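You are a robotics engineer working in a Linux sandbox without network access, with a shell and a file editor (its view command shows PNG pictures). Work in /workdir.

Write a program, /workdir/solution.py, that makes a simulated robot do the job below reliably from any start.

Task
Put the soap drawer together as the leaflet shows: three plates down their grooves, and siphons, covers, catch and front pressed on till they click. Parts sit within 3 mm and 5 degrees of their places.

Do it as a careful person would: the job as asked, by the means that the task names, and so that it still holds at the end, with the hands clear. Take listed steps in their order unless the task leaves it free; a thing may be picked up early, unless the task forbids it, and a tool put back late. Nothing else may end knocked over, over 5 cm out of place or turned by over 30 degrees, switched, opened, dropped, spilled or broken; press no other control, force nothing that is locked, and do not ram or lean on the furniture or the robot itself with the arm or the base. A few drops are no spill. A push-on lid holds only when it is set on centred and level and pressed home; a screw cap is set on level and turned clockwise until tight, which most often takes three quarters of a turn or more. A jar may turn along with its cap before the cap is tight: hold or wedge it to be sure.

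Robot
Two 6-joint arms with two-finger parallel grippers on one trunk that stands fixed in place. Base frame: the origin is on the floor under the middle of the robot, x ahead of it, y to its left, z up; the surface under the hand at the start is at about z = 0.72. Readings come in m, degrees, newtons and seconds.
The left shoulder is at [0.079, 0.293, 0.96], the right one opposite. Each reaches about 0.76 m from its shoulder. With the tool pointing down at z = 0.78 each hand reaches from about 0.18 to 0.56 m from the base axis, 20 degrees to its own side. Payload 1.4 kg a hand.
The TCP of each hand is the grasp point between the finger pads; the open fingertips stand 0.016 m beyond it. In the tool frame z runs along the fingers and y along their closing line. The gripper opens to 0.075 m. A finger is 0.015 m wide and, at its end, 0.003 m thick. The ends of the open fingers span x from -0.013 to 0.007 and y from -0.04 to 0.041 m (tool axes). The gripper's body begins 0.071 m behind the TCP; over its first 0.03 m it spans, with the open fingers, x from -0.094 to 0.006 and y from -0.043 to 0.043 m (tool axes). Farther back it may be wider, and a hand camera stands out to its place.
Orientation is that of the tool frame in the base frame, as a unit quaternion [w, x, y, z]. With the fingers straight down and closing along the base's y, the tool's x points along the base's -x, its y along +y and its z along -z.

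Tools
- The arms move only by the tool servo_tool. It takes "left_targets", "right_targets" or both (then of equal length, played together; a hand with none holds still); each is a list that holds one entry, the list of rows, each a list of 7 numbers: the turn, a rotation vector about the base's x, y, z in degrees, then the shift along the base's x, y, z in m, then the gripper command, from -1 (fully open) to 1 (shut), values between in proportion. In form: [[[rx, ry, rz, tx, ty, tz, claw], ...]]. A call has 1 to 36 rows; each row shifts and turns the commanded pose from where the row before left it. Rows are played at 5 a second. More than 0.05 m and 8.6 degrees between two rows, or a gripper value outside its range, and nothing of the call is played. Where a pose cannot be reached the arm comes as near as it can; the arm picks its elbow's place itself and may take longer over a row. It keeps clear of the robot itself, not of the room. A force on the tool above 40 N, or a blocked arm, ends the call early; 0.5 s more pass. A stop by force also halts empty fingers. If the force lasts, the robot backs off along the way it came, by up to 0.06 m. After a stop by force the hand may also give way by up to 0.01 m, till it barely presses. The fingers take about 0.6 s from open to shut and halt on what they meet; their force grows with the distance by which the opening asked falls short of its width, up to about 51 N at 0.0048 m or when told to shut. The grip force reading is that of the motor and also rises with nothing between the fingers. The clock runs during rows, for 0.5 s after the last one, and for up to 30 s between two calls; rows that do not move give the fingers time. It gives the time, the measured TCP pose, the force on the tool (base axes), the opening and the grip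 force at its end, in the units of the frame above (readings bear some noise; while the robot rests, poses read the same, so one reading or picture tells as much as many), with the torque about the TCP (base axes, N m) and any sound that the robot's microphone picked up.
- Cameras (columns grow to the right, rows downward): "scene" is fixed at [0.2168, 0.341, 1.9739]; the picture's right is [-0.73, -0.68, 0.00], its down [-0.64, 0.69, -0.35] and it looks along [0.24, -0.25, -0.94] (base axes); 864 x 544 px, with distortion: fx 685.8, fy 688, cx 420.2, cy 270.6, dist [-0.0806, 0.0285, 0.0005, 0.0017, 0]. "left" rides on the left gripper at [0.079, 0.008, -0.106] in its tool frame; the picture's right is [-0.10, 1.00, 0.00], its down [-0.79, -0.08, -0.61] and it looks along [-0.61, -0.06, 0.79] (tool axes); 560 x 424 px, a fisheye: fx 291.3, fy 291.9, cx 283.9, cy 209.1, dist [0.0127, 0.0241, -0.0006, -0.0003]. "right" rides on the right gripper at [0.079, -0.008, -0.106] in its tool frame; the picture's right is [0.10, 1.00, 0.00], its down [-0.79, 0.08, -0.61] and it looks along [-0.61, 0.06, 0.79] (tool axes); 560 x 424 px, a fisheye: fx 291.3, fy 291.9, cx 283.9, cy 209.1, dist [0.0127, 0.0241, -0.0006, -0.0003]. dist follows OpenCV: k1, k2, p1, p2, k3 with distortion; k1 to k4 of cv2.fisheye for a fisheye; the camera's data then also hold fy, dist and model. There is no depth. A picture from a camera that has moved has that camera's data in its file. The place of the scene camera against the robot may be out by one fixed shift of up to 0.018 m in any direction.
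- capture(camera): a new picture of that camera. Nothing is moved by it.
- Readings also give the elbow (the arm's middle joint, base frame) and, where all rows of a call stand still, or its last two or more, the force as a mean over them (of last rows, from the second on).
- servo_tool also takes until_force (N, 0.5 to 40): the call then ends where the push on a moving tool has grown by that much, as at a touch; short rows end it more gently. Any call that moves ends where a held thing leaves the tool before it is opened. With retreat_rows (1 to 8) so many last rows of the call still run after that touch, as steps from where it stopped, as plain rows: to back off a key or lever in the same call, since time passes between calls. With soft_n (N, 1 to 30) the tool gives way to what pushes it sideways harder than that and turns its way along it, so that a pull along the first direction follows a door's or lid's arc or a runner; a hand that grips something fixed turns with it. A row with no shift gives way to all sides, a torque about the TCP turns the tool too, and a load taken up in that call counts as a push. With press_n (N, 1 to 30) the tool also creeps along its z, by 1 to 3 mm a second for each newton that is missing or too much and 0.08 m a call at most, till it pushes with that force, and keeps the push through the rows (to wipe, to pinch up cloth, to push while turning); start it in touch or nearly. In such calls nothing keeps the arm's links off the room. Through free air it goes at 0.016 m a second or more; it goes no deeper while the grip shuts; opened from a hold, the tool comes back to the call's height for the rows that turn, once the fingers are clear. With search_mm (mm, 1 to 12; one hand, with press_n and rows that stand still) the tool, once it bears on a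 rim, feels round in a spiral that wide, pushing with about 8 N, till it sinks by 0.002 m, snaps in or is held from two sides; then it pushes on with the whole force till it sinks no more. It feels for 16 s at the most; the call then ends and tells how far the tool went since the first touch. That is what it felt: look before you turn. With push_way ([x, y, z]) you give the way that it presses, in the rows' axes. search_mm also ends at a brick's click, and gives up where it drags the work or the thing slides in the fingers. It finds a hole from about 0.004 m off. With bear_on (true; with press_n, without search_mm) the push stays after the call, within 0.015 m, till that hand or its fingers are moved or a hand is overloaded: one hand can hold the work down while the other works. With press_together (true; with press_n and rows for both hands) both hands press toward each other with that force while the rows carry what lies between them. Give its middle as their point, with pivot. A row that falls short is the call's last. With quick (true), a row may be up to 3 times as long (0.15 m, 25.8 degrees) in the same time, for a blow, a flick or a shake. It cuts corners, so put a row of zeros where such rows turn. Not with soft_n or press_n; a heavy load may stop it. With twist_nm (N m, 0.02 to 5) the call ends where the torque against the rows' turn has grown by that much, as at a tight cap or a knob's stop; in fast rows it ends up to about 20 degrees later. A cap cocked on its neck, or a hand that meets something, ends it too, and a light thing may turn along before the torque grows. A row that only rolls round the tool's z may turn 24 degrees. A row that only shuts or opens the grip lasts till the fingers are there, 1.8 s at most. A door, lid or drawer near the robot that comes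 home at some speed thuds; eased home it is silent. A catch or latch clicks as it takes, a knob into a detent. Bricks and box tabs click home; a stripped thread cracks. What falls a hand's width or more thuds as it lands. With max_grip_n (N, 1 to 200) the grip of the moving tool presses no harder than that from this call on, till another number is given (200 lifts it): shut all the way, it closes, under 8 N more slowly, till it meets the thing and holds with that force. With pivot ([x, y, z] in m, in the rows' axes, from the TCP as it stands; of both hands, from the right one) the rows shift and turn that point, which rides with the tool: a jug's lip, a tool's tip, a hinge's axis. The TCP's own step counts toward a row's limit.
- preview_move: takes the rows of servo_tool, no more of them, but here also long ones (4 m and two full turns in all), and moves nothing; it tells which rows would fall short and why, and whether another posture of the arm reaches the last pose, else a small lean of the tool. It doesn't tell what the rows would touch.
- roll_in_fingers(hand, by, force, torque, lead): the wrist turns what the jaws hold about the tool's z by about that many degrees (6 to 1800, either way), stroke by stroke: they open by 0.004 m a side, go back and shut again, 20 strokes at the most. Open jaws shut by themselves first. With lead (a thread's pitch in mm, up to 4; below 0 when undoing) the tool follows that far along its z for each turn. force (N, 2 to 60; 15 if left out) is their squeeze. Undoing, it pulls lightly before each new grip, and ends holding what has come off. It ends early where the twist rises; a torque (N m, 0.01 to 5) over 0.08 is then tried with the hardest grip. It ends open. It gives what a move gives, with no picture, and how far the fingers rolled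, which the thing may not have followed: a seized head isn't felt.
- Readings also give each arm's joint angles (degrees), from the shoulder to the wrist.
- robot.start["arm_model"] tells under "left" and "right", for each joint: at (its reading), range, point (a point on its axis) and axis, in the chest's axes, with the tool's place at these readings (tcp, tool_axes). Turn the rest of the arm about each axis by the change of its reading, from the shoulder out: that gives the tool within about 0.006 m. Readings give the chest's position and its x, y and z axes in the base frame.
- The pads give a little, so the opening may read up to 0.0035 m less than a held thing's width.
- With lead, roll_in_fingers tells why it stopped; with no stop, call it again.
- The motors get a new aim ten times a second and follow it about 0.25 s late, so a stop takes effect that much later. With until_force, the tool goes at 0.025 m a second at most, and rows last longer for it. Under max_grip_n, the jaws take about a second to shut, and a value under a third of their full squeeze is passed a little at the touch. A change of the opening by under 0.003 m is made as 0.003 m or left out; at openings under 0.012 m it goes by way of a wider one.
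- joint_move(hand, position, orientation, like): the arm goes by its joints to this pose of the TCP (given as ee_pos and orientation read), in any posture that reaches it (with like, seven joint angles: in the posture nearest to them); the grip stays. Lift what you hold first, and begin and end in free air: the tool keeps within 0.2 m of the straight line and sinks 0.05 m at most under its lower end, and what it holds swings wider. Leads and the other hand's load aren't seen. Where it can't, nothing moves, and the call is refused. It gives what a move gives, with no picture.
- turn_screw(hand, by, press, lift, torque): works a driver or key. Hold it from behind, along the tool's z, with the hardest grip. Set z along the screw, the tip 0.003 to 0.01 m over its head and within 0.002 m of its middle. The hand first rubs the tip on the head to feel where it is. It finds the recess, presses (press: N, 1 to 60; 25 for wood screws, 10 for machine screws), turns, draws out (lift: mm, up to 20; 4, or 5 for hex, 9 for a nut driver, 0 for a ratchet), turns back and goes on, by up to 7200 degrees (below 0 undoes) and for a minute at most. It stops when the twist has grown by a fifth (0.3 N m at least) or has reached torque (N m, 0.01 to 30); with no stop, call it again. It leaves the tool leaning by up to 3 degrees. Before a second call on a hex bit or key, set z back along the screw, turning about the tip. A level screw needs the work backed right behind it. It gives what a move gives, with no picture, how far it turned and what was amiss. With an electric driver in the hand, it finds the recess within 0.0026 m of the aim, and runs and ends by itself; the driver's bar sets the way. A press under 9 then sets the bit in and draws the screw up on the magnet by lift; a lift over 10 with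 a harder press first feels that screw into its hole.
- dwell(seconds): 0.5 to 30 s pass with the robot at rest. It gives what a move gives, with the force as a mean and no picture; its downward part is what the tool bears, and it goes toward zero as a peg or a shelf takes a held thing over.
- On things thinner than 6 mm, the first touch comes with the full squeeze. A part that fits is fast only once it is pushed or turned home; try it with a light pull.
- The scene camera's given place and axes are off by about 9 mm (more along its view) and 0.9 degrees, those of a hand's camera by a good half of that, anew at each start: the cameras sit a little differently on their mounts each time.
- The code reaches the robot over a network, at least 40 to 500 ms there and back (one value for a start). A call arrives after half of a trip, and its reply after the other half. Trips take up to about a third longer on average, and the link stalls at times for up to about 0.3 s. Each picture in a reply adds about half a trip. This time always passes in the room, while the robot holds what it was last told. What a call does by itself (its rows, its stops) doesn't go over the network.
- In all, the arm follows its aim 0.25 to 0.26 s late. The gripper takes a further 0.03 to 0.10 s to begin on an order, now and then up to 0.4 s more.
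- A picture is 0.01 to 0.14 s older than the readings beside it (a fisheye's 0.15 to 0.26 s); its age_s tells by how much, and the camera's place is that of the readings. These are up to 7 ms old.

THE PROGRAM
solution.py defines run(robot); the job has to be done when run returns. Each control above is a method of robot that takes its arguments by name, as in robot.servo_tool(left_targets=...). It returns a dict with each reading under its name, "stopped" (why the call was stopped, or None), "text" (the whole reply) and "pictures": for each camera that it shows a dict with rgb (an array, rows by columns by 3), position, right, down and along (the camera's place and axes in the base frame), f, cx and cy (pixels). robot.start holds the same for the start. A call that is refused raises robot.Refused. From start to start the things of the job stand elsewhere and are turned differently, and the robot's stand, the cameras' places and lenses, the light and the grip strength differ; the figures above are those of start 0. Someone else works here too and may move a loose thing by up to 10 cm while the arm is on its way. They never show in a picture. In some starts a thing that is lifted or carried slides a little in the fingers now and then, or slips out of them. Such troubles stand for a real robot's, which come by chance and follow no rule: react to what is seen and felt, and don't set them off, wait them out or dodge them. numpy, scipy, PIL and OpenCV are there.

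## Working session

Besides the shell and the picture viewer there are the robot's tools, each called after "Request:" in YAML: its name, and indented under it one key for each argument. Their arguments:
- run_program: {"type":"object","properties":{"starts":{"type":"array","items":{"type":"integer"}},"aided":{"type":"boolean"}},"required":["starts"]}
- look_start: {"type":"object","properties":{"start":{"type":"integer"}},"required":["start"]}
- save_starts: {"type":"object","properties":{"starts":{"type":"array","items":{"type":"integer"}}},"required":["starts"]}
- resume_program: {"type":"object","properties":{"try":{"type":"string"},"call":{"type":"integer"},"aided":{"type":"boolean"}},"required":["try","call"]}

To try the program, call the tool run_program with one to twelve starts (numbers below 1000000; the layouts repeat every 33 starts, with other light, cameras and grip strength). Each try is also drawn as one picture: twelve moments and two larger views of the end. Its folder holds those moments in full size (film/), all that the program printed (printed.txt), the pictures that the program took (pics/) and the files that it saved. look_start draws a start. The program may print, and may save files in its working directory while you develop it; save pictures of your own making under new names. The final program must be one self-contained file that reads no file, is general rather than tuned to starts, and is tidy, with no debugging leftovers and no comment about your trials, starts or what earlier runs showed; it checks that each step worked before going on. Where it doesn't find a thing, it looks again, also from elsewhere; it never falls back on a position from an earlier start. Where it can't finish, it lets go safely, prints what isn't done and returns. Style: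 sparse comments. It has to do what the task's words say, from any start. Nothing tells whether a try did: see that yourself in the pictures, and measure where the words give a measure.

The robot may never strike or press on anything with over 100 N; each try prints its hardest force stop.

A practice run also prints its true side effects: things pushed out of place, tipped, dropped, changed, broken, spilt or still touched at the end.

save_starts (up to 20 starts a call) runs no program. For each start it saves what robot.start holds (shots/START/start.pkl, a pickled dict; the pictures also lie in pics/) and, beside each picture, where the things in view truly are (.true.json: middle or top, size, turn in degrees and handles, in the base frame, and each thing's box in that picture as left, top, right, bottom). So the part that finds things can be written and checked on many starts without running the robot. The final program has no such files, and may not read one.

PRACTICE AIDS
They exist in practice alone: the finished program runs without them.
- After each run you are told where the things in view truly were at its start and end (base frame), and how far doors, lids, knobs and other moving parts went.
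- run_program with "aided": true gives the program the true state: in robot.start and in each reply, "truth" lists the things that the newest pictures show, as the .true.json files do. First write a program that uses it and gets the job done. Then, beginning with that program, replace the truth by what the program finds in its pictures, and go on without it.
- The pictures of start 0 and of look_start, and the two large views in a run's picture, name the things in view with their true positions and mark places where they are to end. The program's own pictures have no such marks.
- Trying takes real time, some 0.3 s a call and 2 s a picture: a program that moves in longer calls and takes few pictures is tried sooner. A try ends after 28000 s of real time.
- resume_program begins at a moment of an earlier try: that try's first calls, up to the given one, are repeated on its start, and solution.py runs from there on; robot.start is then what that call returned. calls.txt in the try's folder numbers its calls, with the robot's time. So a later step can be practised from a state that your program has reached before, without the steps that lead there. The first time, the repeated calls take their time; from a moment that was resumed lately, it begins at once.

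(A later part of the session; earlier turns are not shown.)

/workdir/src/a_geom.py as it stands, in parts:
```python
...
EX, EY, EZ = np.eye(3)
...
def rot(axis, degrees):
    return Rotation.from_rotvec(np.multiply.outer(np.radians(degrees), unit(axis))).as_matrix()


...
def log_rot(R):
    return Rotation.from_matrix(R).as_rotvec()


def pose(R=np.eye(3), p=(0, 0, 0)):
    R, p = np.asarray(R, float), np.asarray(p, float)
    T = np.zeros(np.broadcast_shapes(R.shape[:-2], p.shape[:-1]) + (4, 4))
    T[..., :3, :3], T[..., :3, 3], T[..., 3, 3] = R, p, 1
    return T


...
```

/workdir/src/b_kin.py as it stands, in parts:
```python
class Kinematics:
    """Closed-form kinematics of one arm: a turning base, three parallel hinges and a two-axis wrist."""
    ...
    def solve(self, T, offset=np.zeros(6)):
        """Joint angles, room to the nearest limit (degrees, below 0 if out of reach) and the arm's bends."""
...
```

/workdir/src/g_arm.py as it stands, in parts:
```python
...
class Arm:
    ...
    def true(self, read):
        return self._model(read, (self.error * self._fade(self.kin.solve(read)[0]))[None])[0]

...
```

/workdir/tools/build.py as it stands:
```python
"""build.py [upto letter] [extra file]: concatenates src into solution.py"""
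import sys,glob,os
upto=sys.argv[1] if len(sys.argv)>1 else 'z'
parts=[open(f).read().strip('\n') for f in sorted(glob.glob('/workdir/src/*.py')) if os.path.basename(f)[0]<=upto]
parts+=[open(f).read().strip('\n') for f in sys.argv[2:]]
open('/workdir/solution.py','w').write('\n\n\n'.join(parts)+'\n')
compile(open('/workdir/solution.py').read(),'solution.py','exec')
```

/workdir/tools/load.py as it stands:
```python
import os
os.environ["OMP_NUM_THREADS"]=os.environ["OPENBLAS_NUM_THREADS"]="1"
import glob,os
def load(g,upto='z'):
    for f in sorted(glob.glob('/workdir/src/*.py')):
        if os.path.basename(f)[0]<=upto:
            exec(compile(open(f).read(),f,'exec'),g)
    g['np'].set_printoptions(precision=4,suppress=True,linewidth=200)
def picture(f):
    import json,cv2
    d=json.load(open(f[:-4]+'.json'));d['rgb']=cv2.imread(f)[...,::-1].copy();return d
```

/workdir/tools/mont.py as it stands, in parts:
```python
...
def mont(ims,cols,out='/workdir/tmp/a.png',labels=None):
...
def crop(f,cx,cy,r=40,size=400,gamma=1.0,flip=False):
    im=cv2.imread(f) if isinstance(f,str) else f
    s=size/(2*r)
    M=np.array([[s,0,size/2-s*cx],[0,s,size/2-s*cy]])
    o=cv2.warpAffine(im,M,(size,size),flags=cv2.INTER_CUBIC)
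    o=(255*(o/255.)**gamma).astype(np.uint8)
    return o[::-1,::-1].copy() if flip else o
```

View /workdir/start0/pics/000_scene.png

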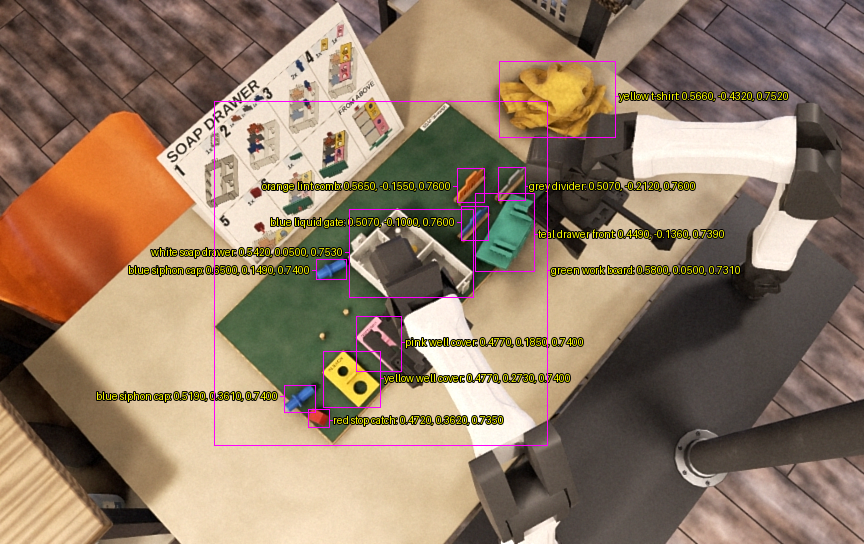

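View /workdir/start0/pics/000_left.png

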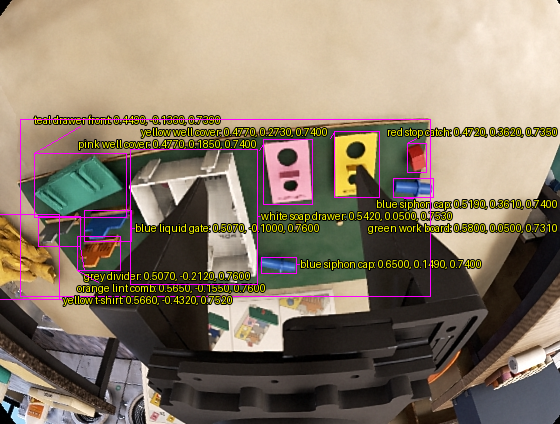

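```bash
cd /workdir && cat exp/e1.py exp/e2.py; ls shots/0 shots/0/pics; cat shots/0/pics/*scene*.true.json | head -c 5000; ls runs/003_start3 runs/003_start3/pics | head -80
```

```text
import pickle,os
def read(r,h):
    q=r[h+'_orientation'];return pose(Rotation.from_quat(list(q[1:])+[q[0]]).as_matrix(),r[h+'_ee_pos'])
def campose(c): return pose(Rotation.from_matrix(np.stack([c['right'],c['down'],c['along']],1)).as_matrix(),c['position'])
DOWN=np.diag([-1.,1,-1])
HP=np.array([[x,y,.016] for x in(-.013,.007) for y in (-.041,.041)]+[[x,y,-.071] for x in(-.094,.006) for y in (-.06,.06)]+[[.079+a,b,-.106+c] for a in (-.025,.03) for b in (-.03,.03) for c in (-.03,.02)])
def run(robot):
    print(os.getcwd(),os.listdir('.'),os.path.exists('/workdir/src'))
    st=robot.start
    K={h:Kinematics(st['arm_model'][h],np.array([0,0,.96])) for h in ('left','right')}
    C={h:inv(read(st,h))@campose(st['pictures'][h]) for h in K}
    rng=np.random.default_rng(0)
    log=[]
    def view(h,target,dirn,dist,floor):
        n=40000
        R=rot(EZ,rng.uniform(-180,180,n))@rot(EY,rng.uniform(0,75,n))
        R=R@rot(EZ,rng.uniform(-180,180,n))@DOWN
        cp=np.array(target)+unit(unit(dirn)+rng.normal(0,.15,(n,3)))*(dist*rng.uniform(1,1.8,(n,1)))
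        T=pose(R,cp-R@C[h][:3,3])
        pc=apply(inv(T@C[h]),np.array(target));d=np.linalg.norm(pc,axis=1);u=pc/d[:,None]
        ok=(K[h].solve(T)[1]>6)&(apply(T,HP)[...,2].min(1)>floor)&(u@unit([0,-.33,1])>.975)
        cost=np.linalg.norm(cp-(np.array(target)+unit(dirn)*dist),axis=1)+1e3*~ok
        i=cost.argmin()
        if not ok[i]: print('no view',target,dirn);return
        q=Rotation.from_matrix(T[i,:3,:3]).as_quat()
        try: r=robot.joint_move(hand=h,position=T[i,:3,3].tolist(),orientation=[q[3],q[0],q[1],q[2]])
        except robot.Refused as e: print('refused',e);return
        if not log: print(r.keys(),r['text'])
        r=robot.capture(camera=h)
        if not log: print(r.keys(),r['text'])
        print(len(log),h,target,dirn,round(cost[i],3),r.get('clock'),gap(read(r,h),T[i]) if h+'_ee_pos' in r else None)
        log.append((h,T[i],r))
    def home(h):
        robot.joint_move(hand=h,position=[.27,.46 if h=='left' else -.46,.96],orientation=[0,0,1,0])
    home('left');home('right')
    D=[(-.2,0,1),(-1,0,.8),(-.5,1,.8),(-.5,-1,.8),(.5,0.3,1)]
    for t,fl in (((.45,.05,.76),.83),((.54,.05,.76),.83),((.63,.07,.76),.83),((.477,.23,.74),.81),((.47,.342,.74),.80),((.393,.23,.734),.80),((.57,.19,.75),.83)):
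        for d in D: view('left',t,d,.12,fl)
    view('left',(.85,.05,.85),(-1,.2,.4),.2,.84)
    home('left')
    for t,fl in (((.444,-.155,.76),.84),((.53,-.155,.76),.84),((.45,.05,.76),.84),((.55,.02,.76),.84)):
        for d in D[:4]+[(.5,-.3,1)]: view('right',t,d,.12,fl)
    home('right')
    r=robot.servo_tool(left_targets=[[[0,0,0,0,0,-.01,0]]*3])
    print(r.keys(),r['text'],r['pictures'].keys())
    pickle.dump(log,open('log.pkl','wb'))
import pickle,os
def read(r,h):
    q=r[h+'_orientation'];return pose(Rotation.from_quat(list(q[1:])+[q[0]]).as_matrix(),r[h+'_ee_pos'])
DOWN=np.diag([-1.,1,-1])
def run(robot):
    np.set_printoptions(precision=1,suppress=True)
    st=robot.start
    K={h:Kinematics(st['arm_model'][h],np.array([0,0,.96])) for h in ('left','right')}
    log=[];last=[None]
    def jm(h,T):
        print('room',K[h].solve(T)[1])
        q=Rotation.from_matrix(T[:3,:3]).as_quat()
        try: last[0]=robot.joint_move(hand=h,position=T[:3,3].tolist(),orientation=[q[3],q[0],q[1],q[2]])
        except robot.Refused as e: print('refused',e)
    def sv(h,rows,**k):
        last[0]=robot.servo_tool(**{h+'_targets':[rows]},**k);return last[0]
    def cap(c):
        log.append((c,last[0],robot.capture(camera=c)))
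    for h,s in (('left',1),('right',-1)):
        jm(h,pose(rot(EY,25)@DOWN,(.28,.3*s,.77)))
        for g in (-1,-.3,.4,1):
            r=sv(h,[[0]*6+[g]]*3);print(g,r[h+'_grip_width'],r[h+'_grasp_force']);cap(h)
        sv(h,[[0,0,0,0,0,.04,-1]]*3)
    jm('right',pose(rot(EZ,75)@rot(EY,-35)@DOWN,(.35,-.02,.86)))
    for yaw in (-90,-45,0,45,75):
        jm('left',pose(rot(EZ,yaw)@DOWN,np.array((.37,.13+.04*(yaw>40),.76))-rot(EZ,yaw)@[.044,0,0]))
        cap('right');cap('left');cap('scene')
    jm('right',pose(DOWN,(.27,-.46,.96)))
    jm('left',pose(rot(EY,-35)@DOWN,(.45,.08,.9)))
    jm('left',pose(rot(EY,-35)@DOWN,(.56,.08,.86)))
    T0=read(last[0],'left');tot=np.zeros(3)
    for d in [(0,0,0)]*2+[(1,0,0)]*6+[(-1,0,0)]*6+[(0,1,0)]*6+[(0,-1,0)]*6+[(0,0,-1)]*6+[(0,0,1)]*6+[(0,0,-20),(0,0,20),(20,0,0),(-20,0,0),(0,20,0),(0,-20,0)]:
        tot+=d
        r=sv('left',[[0,0,0]+list(np.array(d)/1000)+[-1]]);T=read(r,'left')
        print(tot,(T[:3,3]-T0[:3,3])*1e3,np.degrees(log_rot(T[:3,:3]@T0[:3,:3].T)),r['left_contact_force'],r['clock'])
        cap('left')
    pickle.dump(log,open('log.pkl','wb'))
shots/0:
pics
start.pkl

shots/0/pics:
000_left.json
000_left.png
000_left.true.json
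000_right.json
000_right.png
000_right.true.json
000_scene.json
000_scene.png
000_scene.true.json
{"time_s": 0.0, "things": [{"name": "blue liquid gate", "centre": [0.507, -0.1, 0.76], "size": [0.07, 0.005, 0.064], "yaw": -90.0, "tilt": 2, "foot_top_z": [0.728, 0.792], "box": [461, 206, 488, 240]}, {"name": "grey divider", "centre": [0.507, -0.212, 0.76], "size": [0.07, 0.005, 0.064], "yaw": -90.0, "tilt": 2, "foot_top_z": [0.728, 0.792], "box": [498, 167, 525, 200]}, {"name": "orange lint comb", "centre": [0.565, -0.155, 0.76], "size": [0.07, 0.005, 0.064], "yaw": -90.0, "tilt": 0, "foot_top_z": [0.728, 0.792], "box": [457, 168, 484, 202]}, {"name": "blue siphon cap", "centre": [0.65, 0.149, 0.74], "size": [0.026, 0.026, 0.057], "yaw": -106.0, "tilt": 82, "foot_top_z": [0.724, 0.757], "box": [316, 259, 346, 279]}, {"name": "pink well cover", "centre": [0.477, 0.185, 0.74], "size": [0.055, 0.092, 0.025], "yaw": -90.0, "tilt": 0, "foot_top_z": [0.728, 0.753], "box": [356, 316, 401, 371]}, {"name": "blue siphon cap", "centre": [0.519, 0.361, 0.74], "size": [0.026, 0.026, 0.057], "yaw": -96.0, "tilt": 82, "foot_top_z": [0.724, 0.757], "box": [284, 385, 315, 412]}, {"name": "yellow well cover", "centre": [0.477, 0.273, 0.74], "size": [0.055, 0.092, 0.025], "yaw": -90.0, "tilt": 0, "foot_top_z": [0.728, 0.753], "box": [323, 351, 380, 407]}, {"name": "red stop catch", "centre": [0.472, 0.362, 0.735], "size": [0.019, 0.015, 0.031], "yaw": -72.0, "tilt": 90, "foot_top_z": [0.728, 0.743], "box": [308, 409, 329, 427]}, {"name": "teal drawer front", "centre": [0.449, -0.136, 0.739], "size": [0.152, 0.029, 0.068], "yaw": 103.0, "tilt": 105, "foot_top_z": [0.716, 0.762], "box": [475, 193, 534, 271]}, {"name": "white soap drawer", "centre": [0.542, 0.05, 0.753], "size": [0.132, 0.217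, 0.05], "yaw": -90.0, "tilt": 0, "foot_top_z": [0.728, 0.778], "box": [349, 209, 473, 297]}, {"name": "green work board", "centre": [0.58, 0.05, 0.731], "size": [0.66, 0.32, 0.022], "yaw": -90.0, "tilt": 0, "foot_top_z": [0.72, 0.742], "box": [214, 101, 547, 445]}, {"name": "yellow t-shirt", "centre": [0.566, -0.432, 0.752], "corners": [[0.683, -0.385, 0.728], [0.6, -0.333, 0.722], [0.466, -0.503, 0.724], [0.515, -0.533, 0.724]], "top_z": 0.831, "own_corners": [[0.57, -0.511, 0.721], [0.562, -0.439, 0.721], [0.664, -0.383, 0.721], [0.489, -0.487, 0.721]], "lies_open": 0.2, "neck": [0.588, -0.348, 0.725], "box": [499, 61, 615, 137]}]}runs/003_start3:
calls.txt
film
film.png
log.pkl
pics
printed.txt
solution.py

runs/003_start3/pics:
000_left.json
000_left.png
000_right.json
000_right.png
000_scene.json
000_scene.png
004_left.json
004_left.png
007_left.json
007_left.png
009_left.json
009_left.png
011_left.json
011_left.png
014_left.json
014_left.png
016_left.json
016_left.png
018_left.json
018_left.png
021_left.json
021_left.png
023_left.json
023_left.png
025_left.json
025_left.png
027_left.json
027_left.png
030_left.json
030_left.png
032_left.json
032_left.png
034_left.json
034_left.png
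036_left.json
036_left.png
039_left.json
039_left.png
041_left.json
041_left.png
044_left.json
044_left.png
046_left.json
046_left.png
048_left.json
048_left.png
051_left.json
051_left.png
053_left.json
053_left.png
055_left.json
055_left.png
057_left.json
057_left.png
060_left.json
060_left.png
062_left.json
062_left.png
064_left.json
064_left.png
067_left.json
067_left.png
069_left.json
069_left.png
071_left.json
071_left.png
075_right.json
075_right.png
077_right.json
077_right.png
```

```bash
cd /workdir && cat > tmp/lf.py <<'E'
import sys; sys.path.insert(0,'/workdir/tools')
from calib import *
im=cv2.imread('runs/003_start3/pics/071_left.png')
cv2.imwrite('tmp/a.png',cv2.resize(im[::-1,::-1],None,fx=2.5,fy=2.5,interpolation=cv2.INTER_CUBIC))
E
python3 tmp/lf.py; ls tmp
```

```text
a.png
b.png
b1.pkl
b2.pkl
lf.py
poses.pkl
t1.py
t2.py
t3.py
t4.py
t5.py
t6.py
```

View /workdir/tmp/a.png

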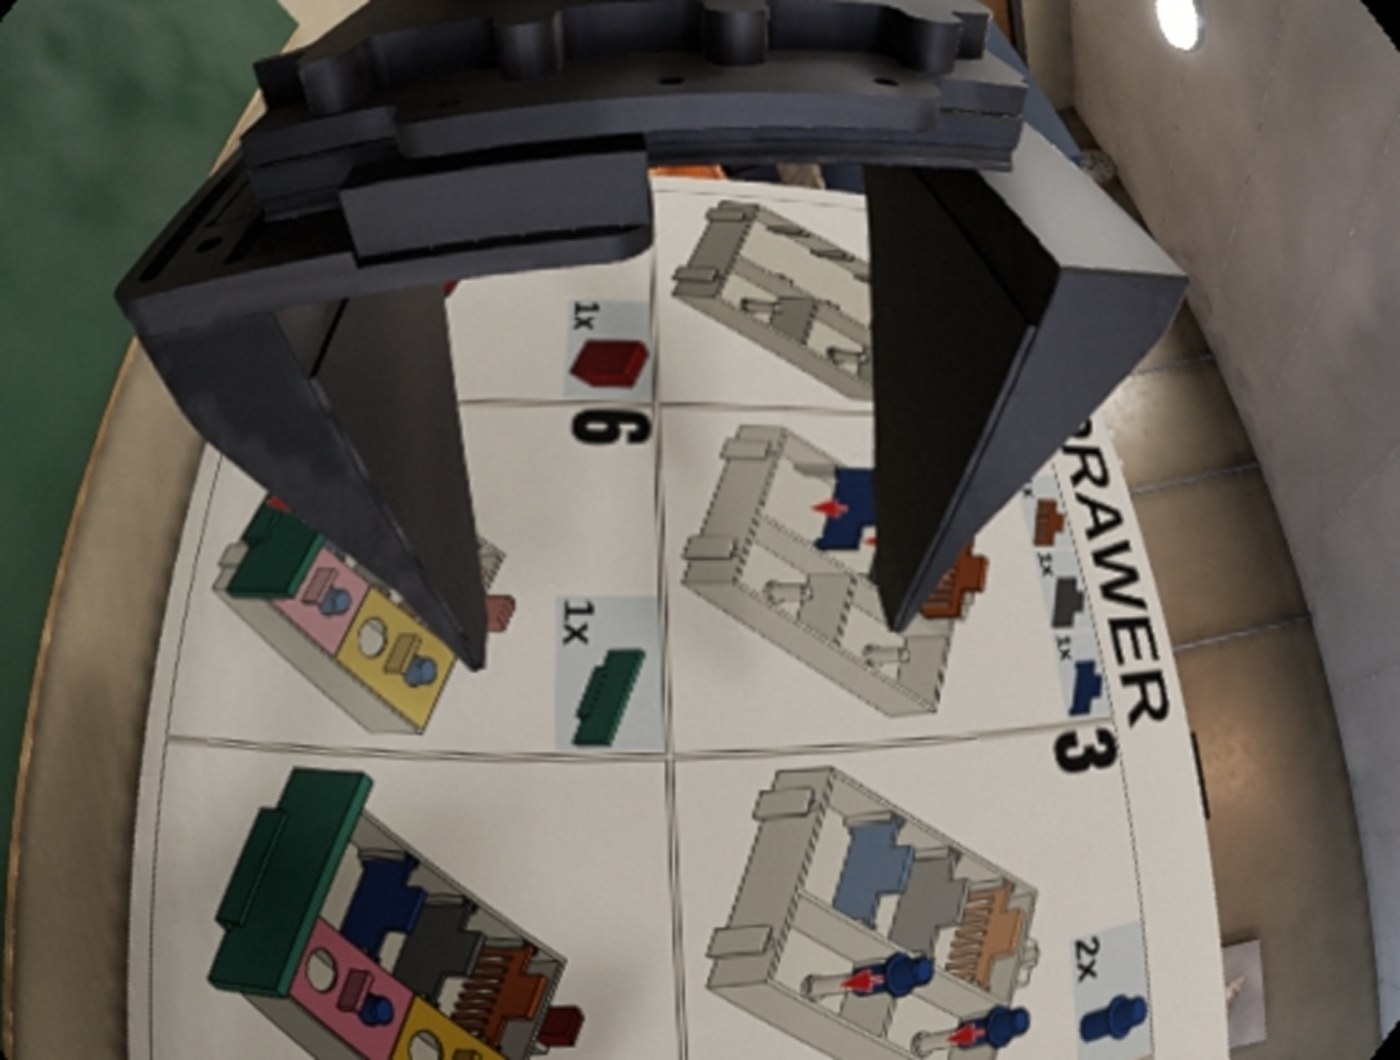

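```bash
cd /workdir && cat > tmp/lf.py <<'E'
import sys; sys.path.insert(0,'/workdir/tools')
from calib import *
im=cv2.imread('runs/003_start3/pics/071_left.png')[::-1,::-1].copy()
L=[np.rot90(crop(im,x/2.5,y/2.5,r,450,.55)).copy() for x,y,r in ((610,360,24),(500,612,24),(560,1025,24),(1115,1020,24),(470,990,50),(330,990,50))]
mont(L,3)
E
python3 tmp/lf.py
```

```text
(no output)
```

View /workdir/tmp/a.png

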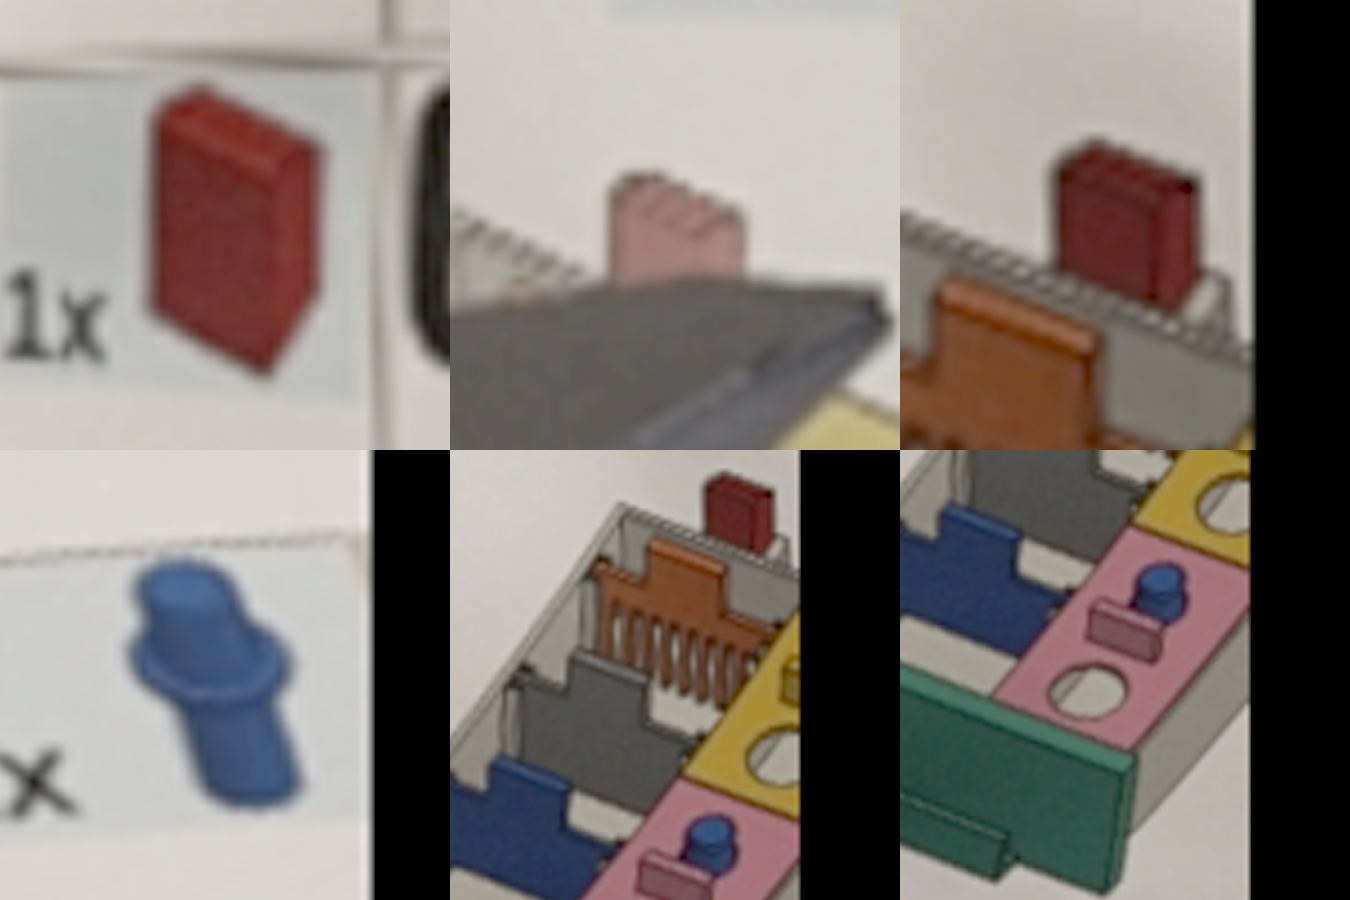

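```bash
cd /workdir && cat > exp/e3.py <<'E'
import pickle,os
def read(r,h):
    q=r[h+'_orientation'];return pose(Rotation.from_quat(list(q[1:])+[q[0]]).as_matrix(),r[h+'_ee_pos'])
DOWN=np.diag([-1.,1,-1])
def run(robot):
    np.set_printoptions(precision=1,suppress=True)
    st=robot.start
    K={h:Kinematics(st['arm_model'][h],np.array([0,0,.96])) for h in ('left','right')}
    print(K['left'].links,K['left'].wrist,K['left'].range)
    log=[];last=[None]
    def jm(h,T):
        print('room',K[h].solve(T)[1])
        q=Rotation.from_matrix(T[:3,:3]).as_quat()
        try: last[0]=robot.joint_move(hand=h,position=T[:3,3].tolist(),orientation=[q[3],q[0],q[1],q[2]])
        except robot.Refused as e: print('refused',e)
    def sv(h,rows,**k):
        last[0]=robot.servo_tool(**{h+'_targets':[rows]},**k);return last[0]
    def cap(c):
        log.append((c,last[0],robot.capture(camera=c)))
    jm('right',pose(rot(EZ,70)@rot(EY,-60)@DOWN,(.33,-.005,.92)))
    sv('right',[[0]*6+[.5]]*2)
    jm('left',pose(rot(EZ,-70)@rot(EY,-60)@DOWN,(.33,.08,.92)))
    sv('left',[[0]*6+[.1]]*2)
    print(robot.preview_move(left_targets=[[[0,0,0,0,-.005,0,.1]]*20])['text'])
    for i in range(9):
        r=sv('left',[[0,0,0,0,-.01,0,.1]]);print(np.array(r['left_ee_pos'])*1e3,np.array(r['right_ee_pos'])*1e3,r['stopped'],r['left_contact_force'])
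        if i in (5,8): print(r['text']);cap('left');cap('right');cap('scene')
    sv('left',[[0,0,0,0,.02,0.01,.1]]*5)
    jm('right',pose(rot(EZ,60)@rot(EY,-50)@DOWN,(.42,-.08,.88)))
    jm('left',pose(rot(EY,-35)@DOWN,(.45,.15,.9)))
    sv('left',[[0]*6+[1]]*2)
    jm('left',pose(rot(EY,-35)@DOWN,(.55,.135,.80)))
    r=sv('left',[[0,0,0,0,0,-.004,1]]*20,until_force=6);print(r['text']);cap('left');cap('right')
    T0=read(r,'left')
    for n in (5,15,28):
        r=sv('left',[[0]*6+[1]]*8,press_n=n,push_way=[0,0,-1],bear_on=True);print(r['text']);T=read(r,'left')
        print((T[:3,3]-T0[:3,3])*1e3,np.degrees(log_rot(T[:3,:3]@T0[:3,:3].T)));cap('left');cap('right')
    r=sv('left',[[0,0,0,0,0,.01,1]]*2);print(r['text']);cap('left')
    for i in range(8):
        r=sv('left',[[0,0,0,0,-.005,0,1]]);print(np.array(r['left_ee_pos'])*1e3,r['stopped'],r['left_contact_force'])
    cap('left');cap('scene')
    r=sv('left',[[0,0,0,0,.01,.0,1]]*3)
    for i in range(14):
        r=sv('left',[[0,0,0,0,0,-.005,1]]);T=read(r,'left');print((T[:3,3]-T0[:3,3])*1e3,np.degrees(log_rot(T[:3,:3]@T0[:3,:3].T)),r['stopped'],r['left_contact_force'],r['left_moment'])
        if r['stopped']: break
    cap('left')
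    r=sv('left',[[0,0,0,0,0,.02,1]]*5)
    pickle.dump(log,open('log.pkl','wb'))
E
python3 tools/build.py b exp/e3.py
```

```text
(no output)
```

Request:
run_program:
  starts: [3]
  aided: true

```text
start 3: the program ran to its end; ended at 47 s after 58 calls; force stops 1, the hardest at 44 N; side effects: none; picture: runs/005_start3/film.png
truly, at the start (base frame, m): blue liquid gate middle [0.507, -0.1, 0.76], turned -90.0 degrees; grey divider middle [0.507, -0.212, 0.76], turned -90.0 degrees; orange lint comb middle [0.565, -0.155, 0.76], turned -90.0 degrees; blue siphon cap middle [0.57, 0.19, 0.756], turned -90.0 degrees; pink well cover middle [0.477, 0.185, 0.74], turned -90.0 degrees; blue siphon cap middle [0.393, 0.23, 0.734], turned -127.0 degrees; yellow well cover middle [0.477, 0.273, 0.74], turned -90.0 degrees; red stop catch middle [0.47, 0.342, 0.743], turned -90.0 degrees; teal drawer front middle [0.444, -0.155, 0.762], turned -90.0 degrees; yellow t-shirt middle [0.566, -0.432, 0.752], its own corners (two of the hem, then the upper outer ends) [[0.57, -0.511, 0.721], [0.562, -0.439, 0.721], [0.664, -0.383, 0.721], [0.489, -0.487, 0.721]], the middle of its top edge [0.588, -0.348, 0.725], 20% lying open
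truly, at the end (base frame, m): blue liquid gate middle [0.508, -0.1, 0.76], turned -90.0 degrees; grey divider middle [0.508, -0.212, 0.76], turned -90.0 degrees; orange lint comb middle [0.565, -0.155, 0.76], turned -90.0 degrees; blue siphon cap middle [0.57, 0.19, 0.756], turned -90.0 degrees; pink well cover middle [0.477, 0.185, 0.74], turned -90.0 degrees; blue siphon cap middle [0.393, 0.23, 0.734], turned -127.0 degrees; yellow well cover middle [0.477, 0.273, 0.74], turned -90.0 degrees; red stop catch middle [0.47, 0.342, 0.743], turned -90.0 degrees; teal drawer front middle [0.445, -0.155, 0.762], turned -90.0 degrees; white soap drawer middle [0.545, 0.029, 0.753], turned -85.0 degrees; green work board middle [0.58, 0.05, 0.731], turned -90.0 degrees; soap drawer leaflet middle [0.867, 0.092, 0.853], turned -91.0 degrees; yellow t-shirt middle [0.566, -0.432, 0.752], its own corners (two of the hem, then the upper outer ends) [[0.57, -0.511, 0.721], [0.562, -0.439, 0.721], [0.664, -0.383, 0.721], [0.489, -0.487, 0.721]], the middle of its top edge [0.588, -0.348, 0.725], 20% lying open
8.38]
left_still pressing with: 28
left_moment: [0.09, 0.43, 0.04]
left_grip_width: 0.0
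left_grasp_force: 45.1
left_joint angles: [21.1, 50.1, 0.0, 91.7, 5.5, 102.4, 17.6]
left_elbow: [0.268, 0.2199, 1.1289]
right_ee_pos: [0.4204, -0.0809, 0.8806]
right_orientation: [0.368, -0.451, 0.785, 0.212]
right_contact_force: [-1.1, -0.8, 0.7]
right_mean force: [-0.12, -0.24, 0.12]
right_moment: [-0.03, -0.03, 0.0]
right_grip_width: 0.0183
right_grasp_force: 0.2
right_joint angles: [23.3, 12.8, 0.0, 125.5, -2.2, 62.8, -25.4]
right_elbow: [0.1318, -0.269, 1.2172]
left joints allow a turn about the tool's z of: [140.0, -100.0]
chest position: [-0.0007, -0.0001, 0.9597]
chest axes: [[1.0, 0.0, 0.0008], [0.0, 1.0, 0.0001], [-0.0008, -0.0001, 1.0]]
[-0.7  0.4 -4.9] [0.7 0.4 0.1]
clock: 32.2
left_ee_pos: [0.5484, 0.1358, 0.7557]
left_orientation: [0.301, -0.001, 0.954, 0.003]
left_contact_force: [4.6, -1.2, -1.4]
left_moment: [0.02, 0.05, 0.05]
left_grip_width: 0.0
left_grasp_force: 45.2
left_joint angles: [21.0, 49.0, 0.0, 92.3, 5.6, 102.2, 17.6]
left_elbow: [0.2649, 0.2212, 1.133]
right_ee_pos: [0.4204, -0.0809, 0.8806]
right_orientation: [0.368, -0.451, 0.785, 0.212]
right_contact_force: [-0.4, -0.2, -1.3]
right_moment: [-0.03, 0.04, -0.02]
right_grip_width: 0.0183
right_grasp_force: 0.1
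right_joint angles: [23.3, 12.8, 0.0, 125.5, -2.2, 62.8, -25.4]
right_elbow: [0.1318, -0.269, 1.2172]
left joints allow a turn about the tool's z of: [140.0, -100.0]
chest position: [-0.0001, 0.0001, 0.96]
chest axes: [[1.0, 0.0, 0.0], [0.0, 1.0, 0.0], [0.0, 0.0, 1.0]]
[549.2 131.5 757.6] None [-5.5, 2.0, 0.7]
[549.2 125.3 758.1] None [-5.6, 2.8, 1.6]
[549.4 124.6 757.9] None [-4.7, 3.9, 4.4]
[549.1 121.7 758.7] None [-2.5, 3.6, 3.1]
[548.6 116.1 758.7] None [-3.4, 3.7, 2.5]
[548.4 115.4 758.7] None [-4.1, 6.6, 4.1]
[547.5 107.9 758.8] None [-4.0, 5.2, 2.9]
[546.9 102.1 758.9] None [-5.0, 4.2, 4.8]
[-1.4 -9.3 -1. ] [0.2 0.1 0.2] None [-4.5, -0.1, 6.4] [0.03, 0.02, 0.0]
[-1.8 -9.  -2.4] [0.1 0.3 0. ] None [-8.6, 3.4, 14.0] [-0.06, 0.12, 0.01]
[-1.7 -8.3 -3.8] [0.3 0.3 0.1] None [-9.6, 1.8, 22.8] [0.03, 0.32, 0.1]
[-1.9 -8.3 -5.6] [0.8 0.5 0.1] None [-14.7, 3.9, 30.5] [0.02, 0.33, 0.05]
[-3.5 -7.8 -9.8] [1.2 1.  0. ] None [-15.1, 2.4, 32.9] [0.02, 0.32, 0.03]
[-1.3 -8.2 -2.7] [ 1.6  0.5 -0.2] stopped in row 1 (left hand): the force on the tool passed its limit at 44 N (the readings are from after the stop); the commanded pose is now the measured one [-8.6, 1.6, 14.6] [0.03, 0.14, -0.05]
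```

```bash
cd /workdir && grep -v -e chest -e elbow -e 'joints allow' -e grip_w -e grasp_f -e 'joint angles' -e ^right_ runs/005_start3/printed.txt | head -90 | cut -c1-400
```

```text
[np.float64(0.2640388039663866), np.float64(0.25232488977506756), np.float64(0.07397041625104511)] [-0.  -0.  -0.2] [[-148.  173.]
 [ -88.  118.]
 [   2.  175.]
 [ -88.   88.]
 [   2.  178.]
 [-118.  118.]]
room 37.33352216977596
room 30.73043637876657
every row is in reach
[329.3  69.7 920.1] [330.1  -4.9 920. ] None [0.2, 1.5, -2.6]
[329.3  60.3 919.6] [330.1  -4.8 920. ] None [-1.5, 2.0, -0.2]
[329.   49.9 918.6] [330.1  -4.8 920. ] None [-1.3, 2.2, 0.6]
[328.1  40.7 919.8] [330.1  -4.8 920. ] None [-1.3, 1.5, 1.4]
[328.4  31.  919.2] [330.1  -4.9 920. ] None [-2.4, 3.6, 0.8]
[330.   20.7 920.6] [330.1  -4.8 920. ] None [-1.6, 1.1, -1.7]
clock: 10.7
left_ee_pos: [0.33, 0.0207, 0.9206]
left_orientation: [0.408, 0.498, 0.709, -0.286]
left_contact_force: [-1.6, 1.1, -1.7]
left_moment: [-0.04, -0.04, -0.04]
[329.8  11.3 920.5] [329.8  -5.2 919.5] None [0.0, 3.0, -0.2]
[331.7   4.5 917.5] [328.4  -7.5 916.4] None [-1.2, 4.6, -1.1]
[332.7  -0.9 912.7] [328.4 -12.4 911.8] None [-0.8, 6.8, 0.5]
clock: 13.6
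left_ee_pos: [0.3327, -0.0009, 0.9127]
left_orientation: [0.404, 0.497, 0.721, -0.265]
left_contact_force: [-0.8, 6.8, 0.5]
left_moment: [0.02, 0.07, -0.14]
room 49.64357537786168
room 65.00865980240928
room 66.45950665954746
clock: 23.4
left_ee_pos: [0.5498, 0.1354, 0.7552]
left_orientation: [0.301, -0.002, 0.953, 0.0]
left_contact_force: [-1.0, 0.6, 2.1]
left_moment: [0.03, 0.12, 0.0]
stopped in row 14 (left hand): the force on the tool changed by as much as was asked; the commanded pose now lies on the row's line, as far along as the tool got
clock: 25.9
left_ee_pos: [0.5497, 0.1356, 0.7541]
left_orientation: [0.301, -0.003, 0.953, 0.001]
left_contact_force: [-3.7, 0.7, 8.7]
left_mean force: [-4.01, 1.01, 7.87]
left_still pressing with: 5
left_moment: [0.02, 0.2, -0.02]
[-0.1  0.2 -1.1] [0.1 0.  0.1]
clock: 28.4
left_ee_pos: [0.5494, 0.1356, 0.7525]
left_orientation: [0.301, -0.002, 0.954, 0.001]
left_contact_force: [-7.6, 2.2, 17.9]
left_mean force: [-7.83, 1.74, 16.83]
left_still pressing with: 15
left_moment: [0.01, 0.33, -0.01]
[-0.4  0.2 -2.7] [0.1 0.  0. ]
clock: 30.9
left_ee_pos: [0.5491, 0.1358, 0.7503]
left_orientation: [0.298, -0.001, 0.954, 0.006]
left_contact_force: [-10.6, 2.5, 28.5]
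left_mean force: [-11.22, 1.72, 28.38]
left_still pressing with: 28
left_moment: [0.09, 0.43, 0.04]
[-0.7  0.4 -4.9] [0.7 0.4 0.1]
clock: 32.2
left_ee_pos: [0.5484, 0.1358, 0.7557]
left_orientation: [0.301, -0.001, 0.954, 0.003]
left_contact_force: [4.6, -1.2, -1.4]
left_moment: [0.02, 0.05, 0.05]
[549.2 131.5 757.6] None [-5.5, 2.0, 0.7]
[549.2 125.3 758.1] None [-5.6, 2.8, 1.6]
[549.4 124.6 757.9] None [-4.7, 3.9, 4.4]
[549.1 121.7 758.7] None [-2.5, 3.6, 3.1]
[548.6 116.1 758.7] None [-3.4, 3.7, 2.5]
[548.4 115.4 758.7] None [-4.1, 6.6, 4.1]
[547.5 107.9 758.8] None [-4.0, 5.2, 2.9]
[546.9 102.1 758.9] None [-5.0, 4.2, 4.8]
[-1.4 -9.3 -1. ] [0.2 0.1 0.2] None [-4.5, -0.1, 6.4] [0.03, 0.02, 0.0]
[-1.8 -9.  -2.4] [0.1 0.3 0. ] None [-8.6, 3.4, 14.0] [-0.06, 0.12, 0.01]
[-1.7 -8.3 -3.8] [0.3 0.3 0.1] None [-9.6, 1.8, 22.8] [0.03, 0.32, 0.1]
[-1.9 -8.3 -5.6] [0.8 0.5 0.1] None [-14.7, 3.9, 30.5] [0.02, 0.33, 0.05]
[-3.5 -7.8 -9.8] [1.2 1.  0. ] None [-15.1, 2.4, 32.9] [0.02, 0.32, 0.03]
[-1.3 -8.2 -2.7] [ 1.6  0.5 -0.2] stopped in row 1 (left hand): the force on the tool passed its limit at 44 N (the readings are from after the stop); the commanded pose is now the measured one [-8.6, 1.6, 14.6] [0.03, 0.14, -0.05]
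```

View /workdir/runs/005_start3/film.png

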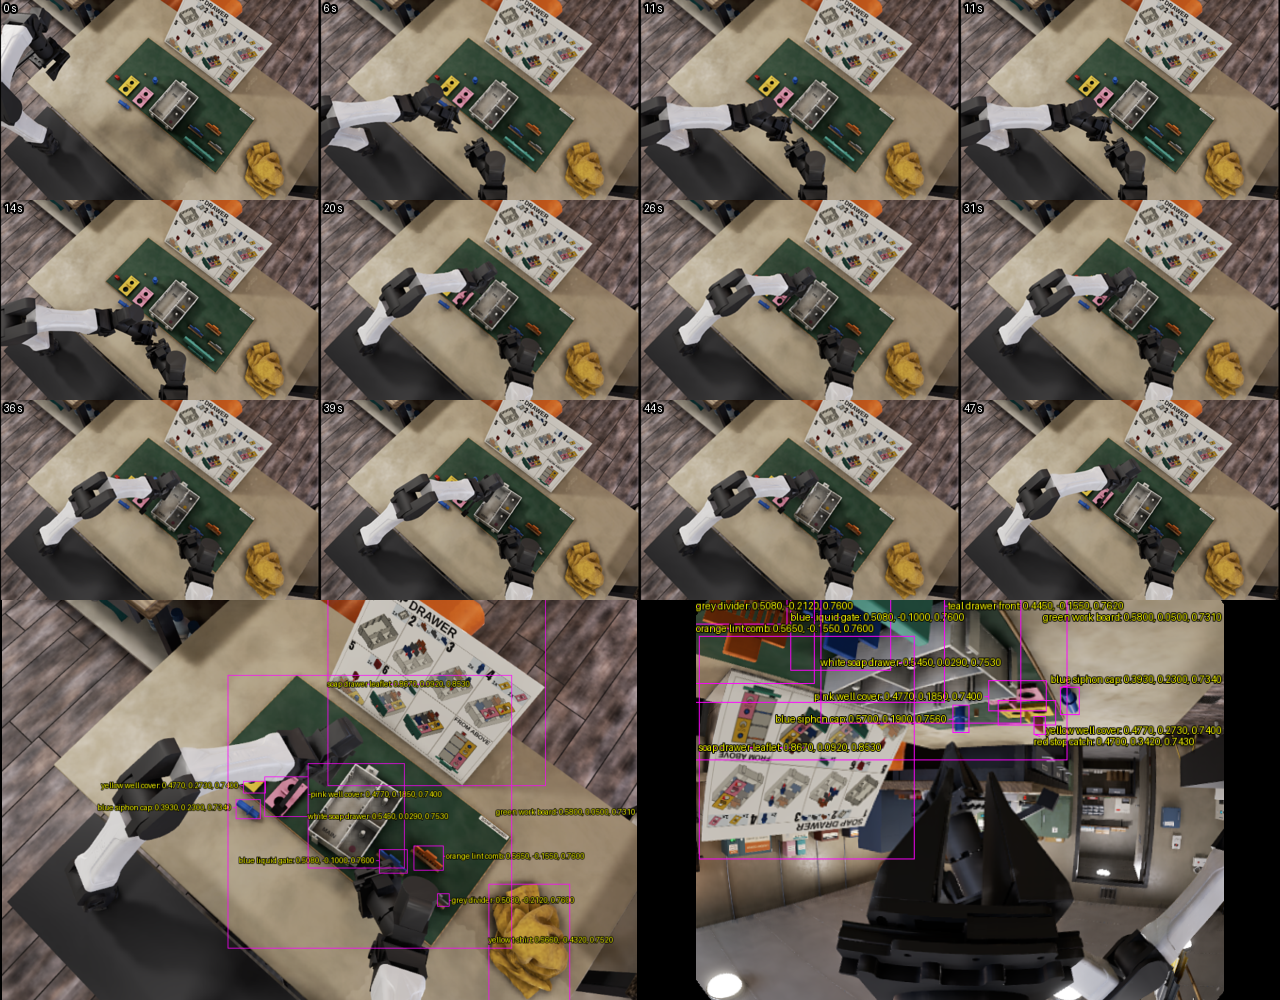

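```bash
cd /workdir
cat tools/m4.py; cat tmp/t5.py tmp/t6.py; python3 - <<'E'
import json,glob
for s in range(33):
    for f in glob.glob(f'shots/{s}/pics/*.true.json'):
        t=[t for t in json.load(open(f))['things'] if 'leaflet' in t['name']]
        if t: print(s,t[0]['centre'],t[0]['size'],t[0]['yaw'],t[0]['tilt'],t[0]['foot_top_z']);break
print({t['name'] for f in glob.glob('shots/*/pics/*.true.json') for t in json.load(open(f))['things']})
E
```

```text
from calib import *
Z=(16,8,-2,-16,-32,-46)
P=dict(f0=6.5,f1=6.7,f2=7,f3=7,f4=7,f5=7,b0=-4,b1=-13,b2=-24,b3=-40,b4=-58,b5=-60,i0=0,i1=0,i2=0,i3=.5,i4=2,i5=3,o0=2,o1=3,o2=5,o3=10,o4=17,o5=23)
def finger(P,s):
    sec=[np.array([(P[f'f{k}'],P[f'i{k}'],z),(P[f'f{k}'],P[f'o{k}'],z),(P[f'b{k}'],P[f'i{k}'],z),(P[f'b{k}'],P[f'o{k}'],z)])*[1,s,1] for k,z in enumerate(Z)]
    return [np.vstack(p) for p in zip(sec,sec[1:])]
def make(P):
    return {f'w{w}':([p+[0,s*w/2,0] for s in (-1,1) for p in finger(P,s)],'black',pose()) for w in (75,49,23)}
if __name__=='__main__':
    V=[]
    def add(pic,r,h,name):
        v=View(pic);v.prior=inv(read(r,h))@v.read;v.T=v.prior.copy();v.names=[f"w{round(r[h+'_grip_width']*1e3)}"];v.name=name;v.centre=v.centre+[-.9,-.3];V.append(v)
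    for s in range(33):
        st=pickle.load(open(f'/workdir/shots/{s}/start.pkl','rb'))
        for h in ('left','right'): add(st['pictures'][h],st,h,f'{s}{h}')
    L=pickle.load(open('/workdir/runs/004_start6/log.pkl','rb'))
    for i in (0,1,2,4,5,6): add(L[i][2]['pictures'][L[i][0]],L[i][1],L[i][0],f'x{i}')
    B={k:Body(k,Shape(m[0],1.5),m[1],m[2]) for k,m in make(P).items()}
    from scipy.optimize import least_squares
    for G in (V[66:69],V[69:]):
        obs=[]
        for v in G:
            g=v.rgb.mean(2);m=g<0.6*np.median(g[100:160,180:380]);m[:130]=0;m[200:]=0
            n,lab=cv2.connectedComponents(m.astype(np.uint8));a=[]
            for k in range(1,n):
                ys,xs=np.nonzero(lab==k)
                if len(ys)>30: a.append((xs[ys<=ys.min()+1].mean(),ys.min()-.3))
            obs.append(sorted(a))
        def res(x):
            r=[]
            for v,a,w in zip(G,obs,(74.9,49.1,23)):
                v.T=shifted(G[0].prior,x[:3]/1e3);r+=list((v.project(np.array([(6.5,-w/2-x[3],16),(6.5,w/2+x[3],16)])/1e3)-a).ravel())
            return r
        s=least_squares(res,np.zeros(4));print(s.x,s.fun.round(1));res(s.x)
        G[1].tie=G[2].tie=G[0]
    P.update(b0=-4,b1=-13,b2=-22,b3=-37,b4=-52,b5=-63,o0=2.5,o1=4.5,o2=6.5,o3=12,o4=18,o5=24)
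    B=bundle(V[66:],make,P,[k for k in P if k[0] in 'bo']+['i2','i3','i4','i5'],[5,4,4,3,3,2,2,2],prior=1)
    for v in V[:66]: fit_view(v,[B[v.names[0]]],[25,20,12,8,6,4])
    free=[k for k in P if k[0] in 'bo']+['i3','i4']
    B=bundle(V,make,P,['i5'],[5,4,4,3,3,2,2,2],prior=1)
    E=np.array([np.r_[(v.T[:3,3]-v.prior[:3,3])*1e3,np.degrees(log_rot(v.T[:3,:3]@v.prior[:3,:3].T))] for v in V])
    print(E[:66:2].mean(0),E[1:66:2].mean(0),E[:66].std(0),abs(E).max(0));print(E[6:8]);print(E[12:14]);print(E[66:])
    mont([draw(v,[B[v.names[0]]],2)[280:720,120:1000] for v in (V[66],V[68],V[69],V[7])],2)
import sys; sys.path.insert(0,'/workdir/tools')
from calib import *
L=pickle.load(open('runs/004_start6/log.pkl','rb'))
B=nominal();prev=None
for i in range(23,len(L)):
    c=L[i][0];v=View(L[i][2]['pictures'][c])
    if prev is None: coarse(v,B);s=fit_view(v,B,[25,25,20,16,12,10,8,6,4,3,2,2]);C=inv(v.read)@read(L[i][1],'left');t0=v.T@C;r0=v.read@C
    else: v.T=prev.T@inv(prev.read)@v.read;s=fit_view(v,B,[6,4,3,2,2])
    prev=v;t=v.T@C;r=v.read@C
    if i%2 or i>60: print(i,round(s,2),'read',((r[:3,3]-r0[:3,3])*1e3).round(1),'true-read',((t[:3,3]-t0[:3,3]-r[:3,3]+r0[:3,3])*1e3).round(1),(np.degrees(log_rot(t[:3,:3]@t0[:3,:3].T)-log_rot(r[:3,:3]@r0[:3,:3].T))).round(2))
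import sys; sys.path.insert(0,'/workdir/tools')
from calib import *
from scipy.optimize import least_squares
P,T,lens=pickle.load(open('tmp/b2.pkl','rb'))
st=pickle.load(open('shots/3/start.pkl','rb'))
for h in ('left','right'):
    K=Kinematics(st['arm_model'][h],np.array([0,0,.96]));C=inv(read(st,h))@View(st['pictures'][h]).read
    D=[]
    for k,t in T.items():
        if h in k:
            tool=View(picture(f'runs/003_start3/pics/{k}.png')).read@inv(C);q,_,b=K.solve(tool)
            out=unit((b[2]-K.point[0])*[1,1,0]);r=(np.vstack([b,tool[:3,3]])-K.point[0])@out-.02;g=(r[2]*.6+r[3]*.4)
            tau=np.array([0,1.5*r[0]*.5+1*(r[0]+r[1])/2+1.3*g,(r[1]-r[0])/2+1.3*(g-r[0]),1.*(g-r[1]),0,0])*9.8
            D.append((q,tool,shifted(t,[-.0007,0,0]),tau))
    for sag,base in ((1e-4,1e-5),(.5,1e-5),(.5,.01)):
        def res(x):
            r=[]
            for q,tool,t,tau in D:
                F=pose(exp_rot(x[18:21]),x[21:24])@K.forward(q+x[:6]+x[12:18]*tau)@inv(K.forward(q))@tool@C@pose(exp_rot(x[6:9]),x[9:12])
                r+=list((F[:3,3]-t[:3,3])*1e3)+list(np.degrees(log_rot(F[:3,:3].T@t[:3,:3]))*3)
            return np.r_[r,x/np.r_[[4]*6,[.007]*3,[.004]*3,[sag]*6,[base]*6]]
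        s=least_squares(res,np.zeros(24),x_scale='jac');r=s.fun[:-24].reshape(-1,6)
        print(h,'rms',(r.std(0)/[1,1,1,3,3,3]).round(2),'dq',s.x[:6].round(1),'mount',np.degrees(s.x[6:9]).round(1),(s.x[9:12]*1e3).round(1),'sag',s.x[13:16].round(2),'base',np.degrees(s.x[18:21]).round(1),(s.x[21:]*1e3).round(1))
{'yellow t-shirt', 'blue siphon cap', 'grey divider', 'orange lint comb', 'teal drawer front', 'yellow well cover', 'blue liquid gate', 'green work board', 'red stop catch', 'white soap drawer', 'pink well cover'}
```

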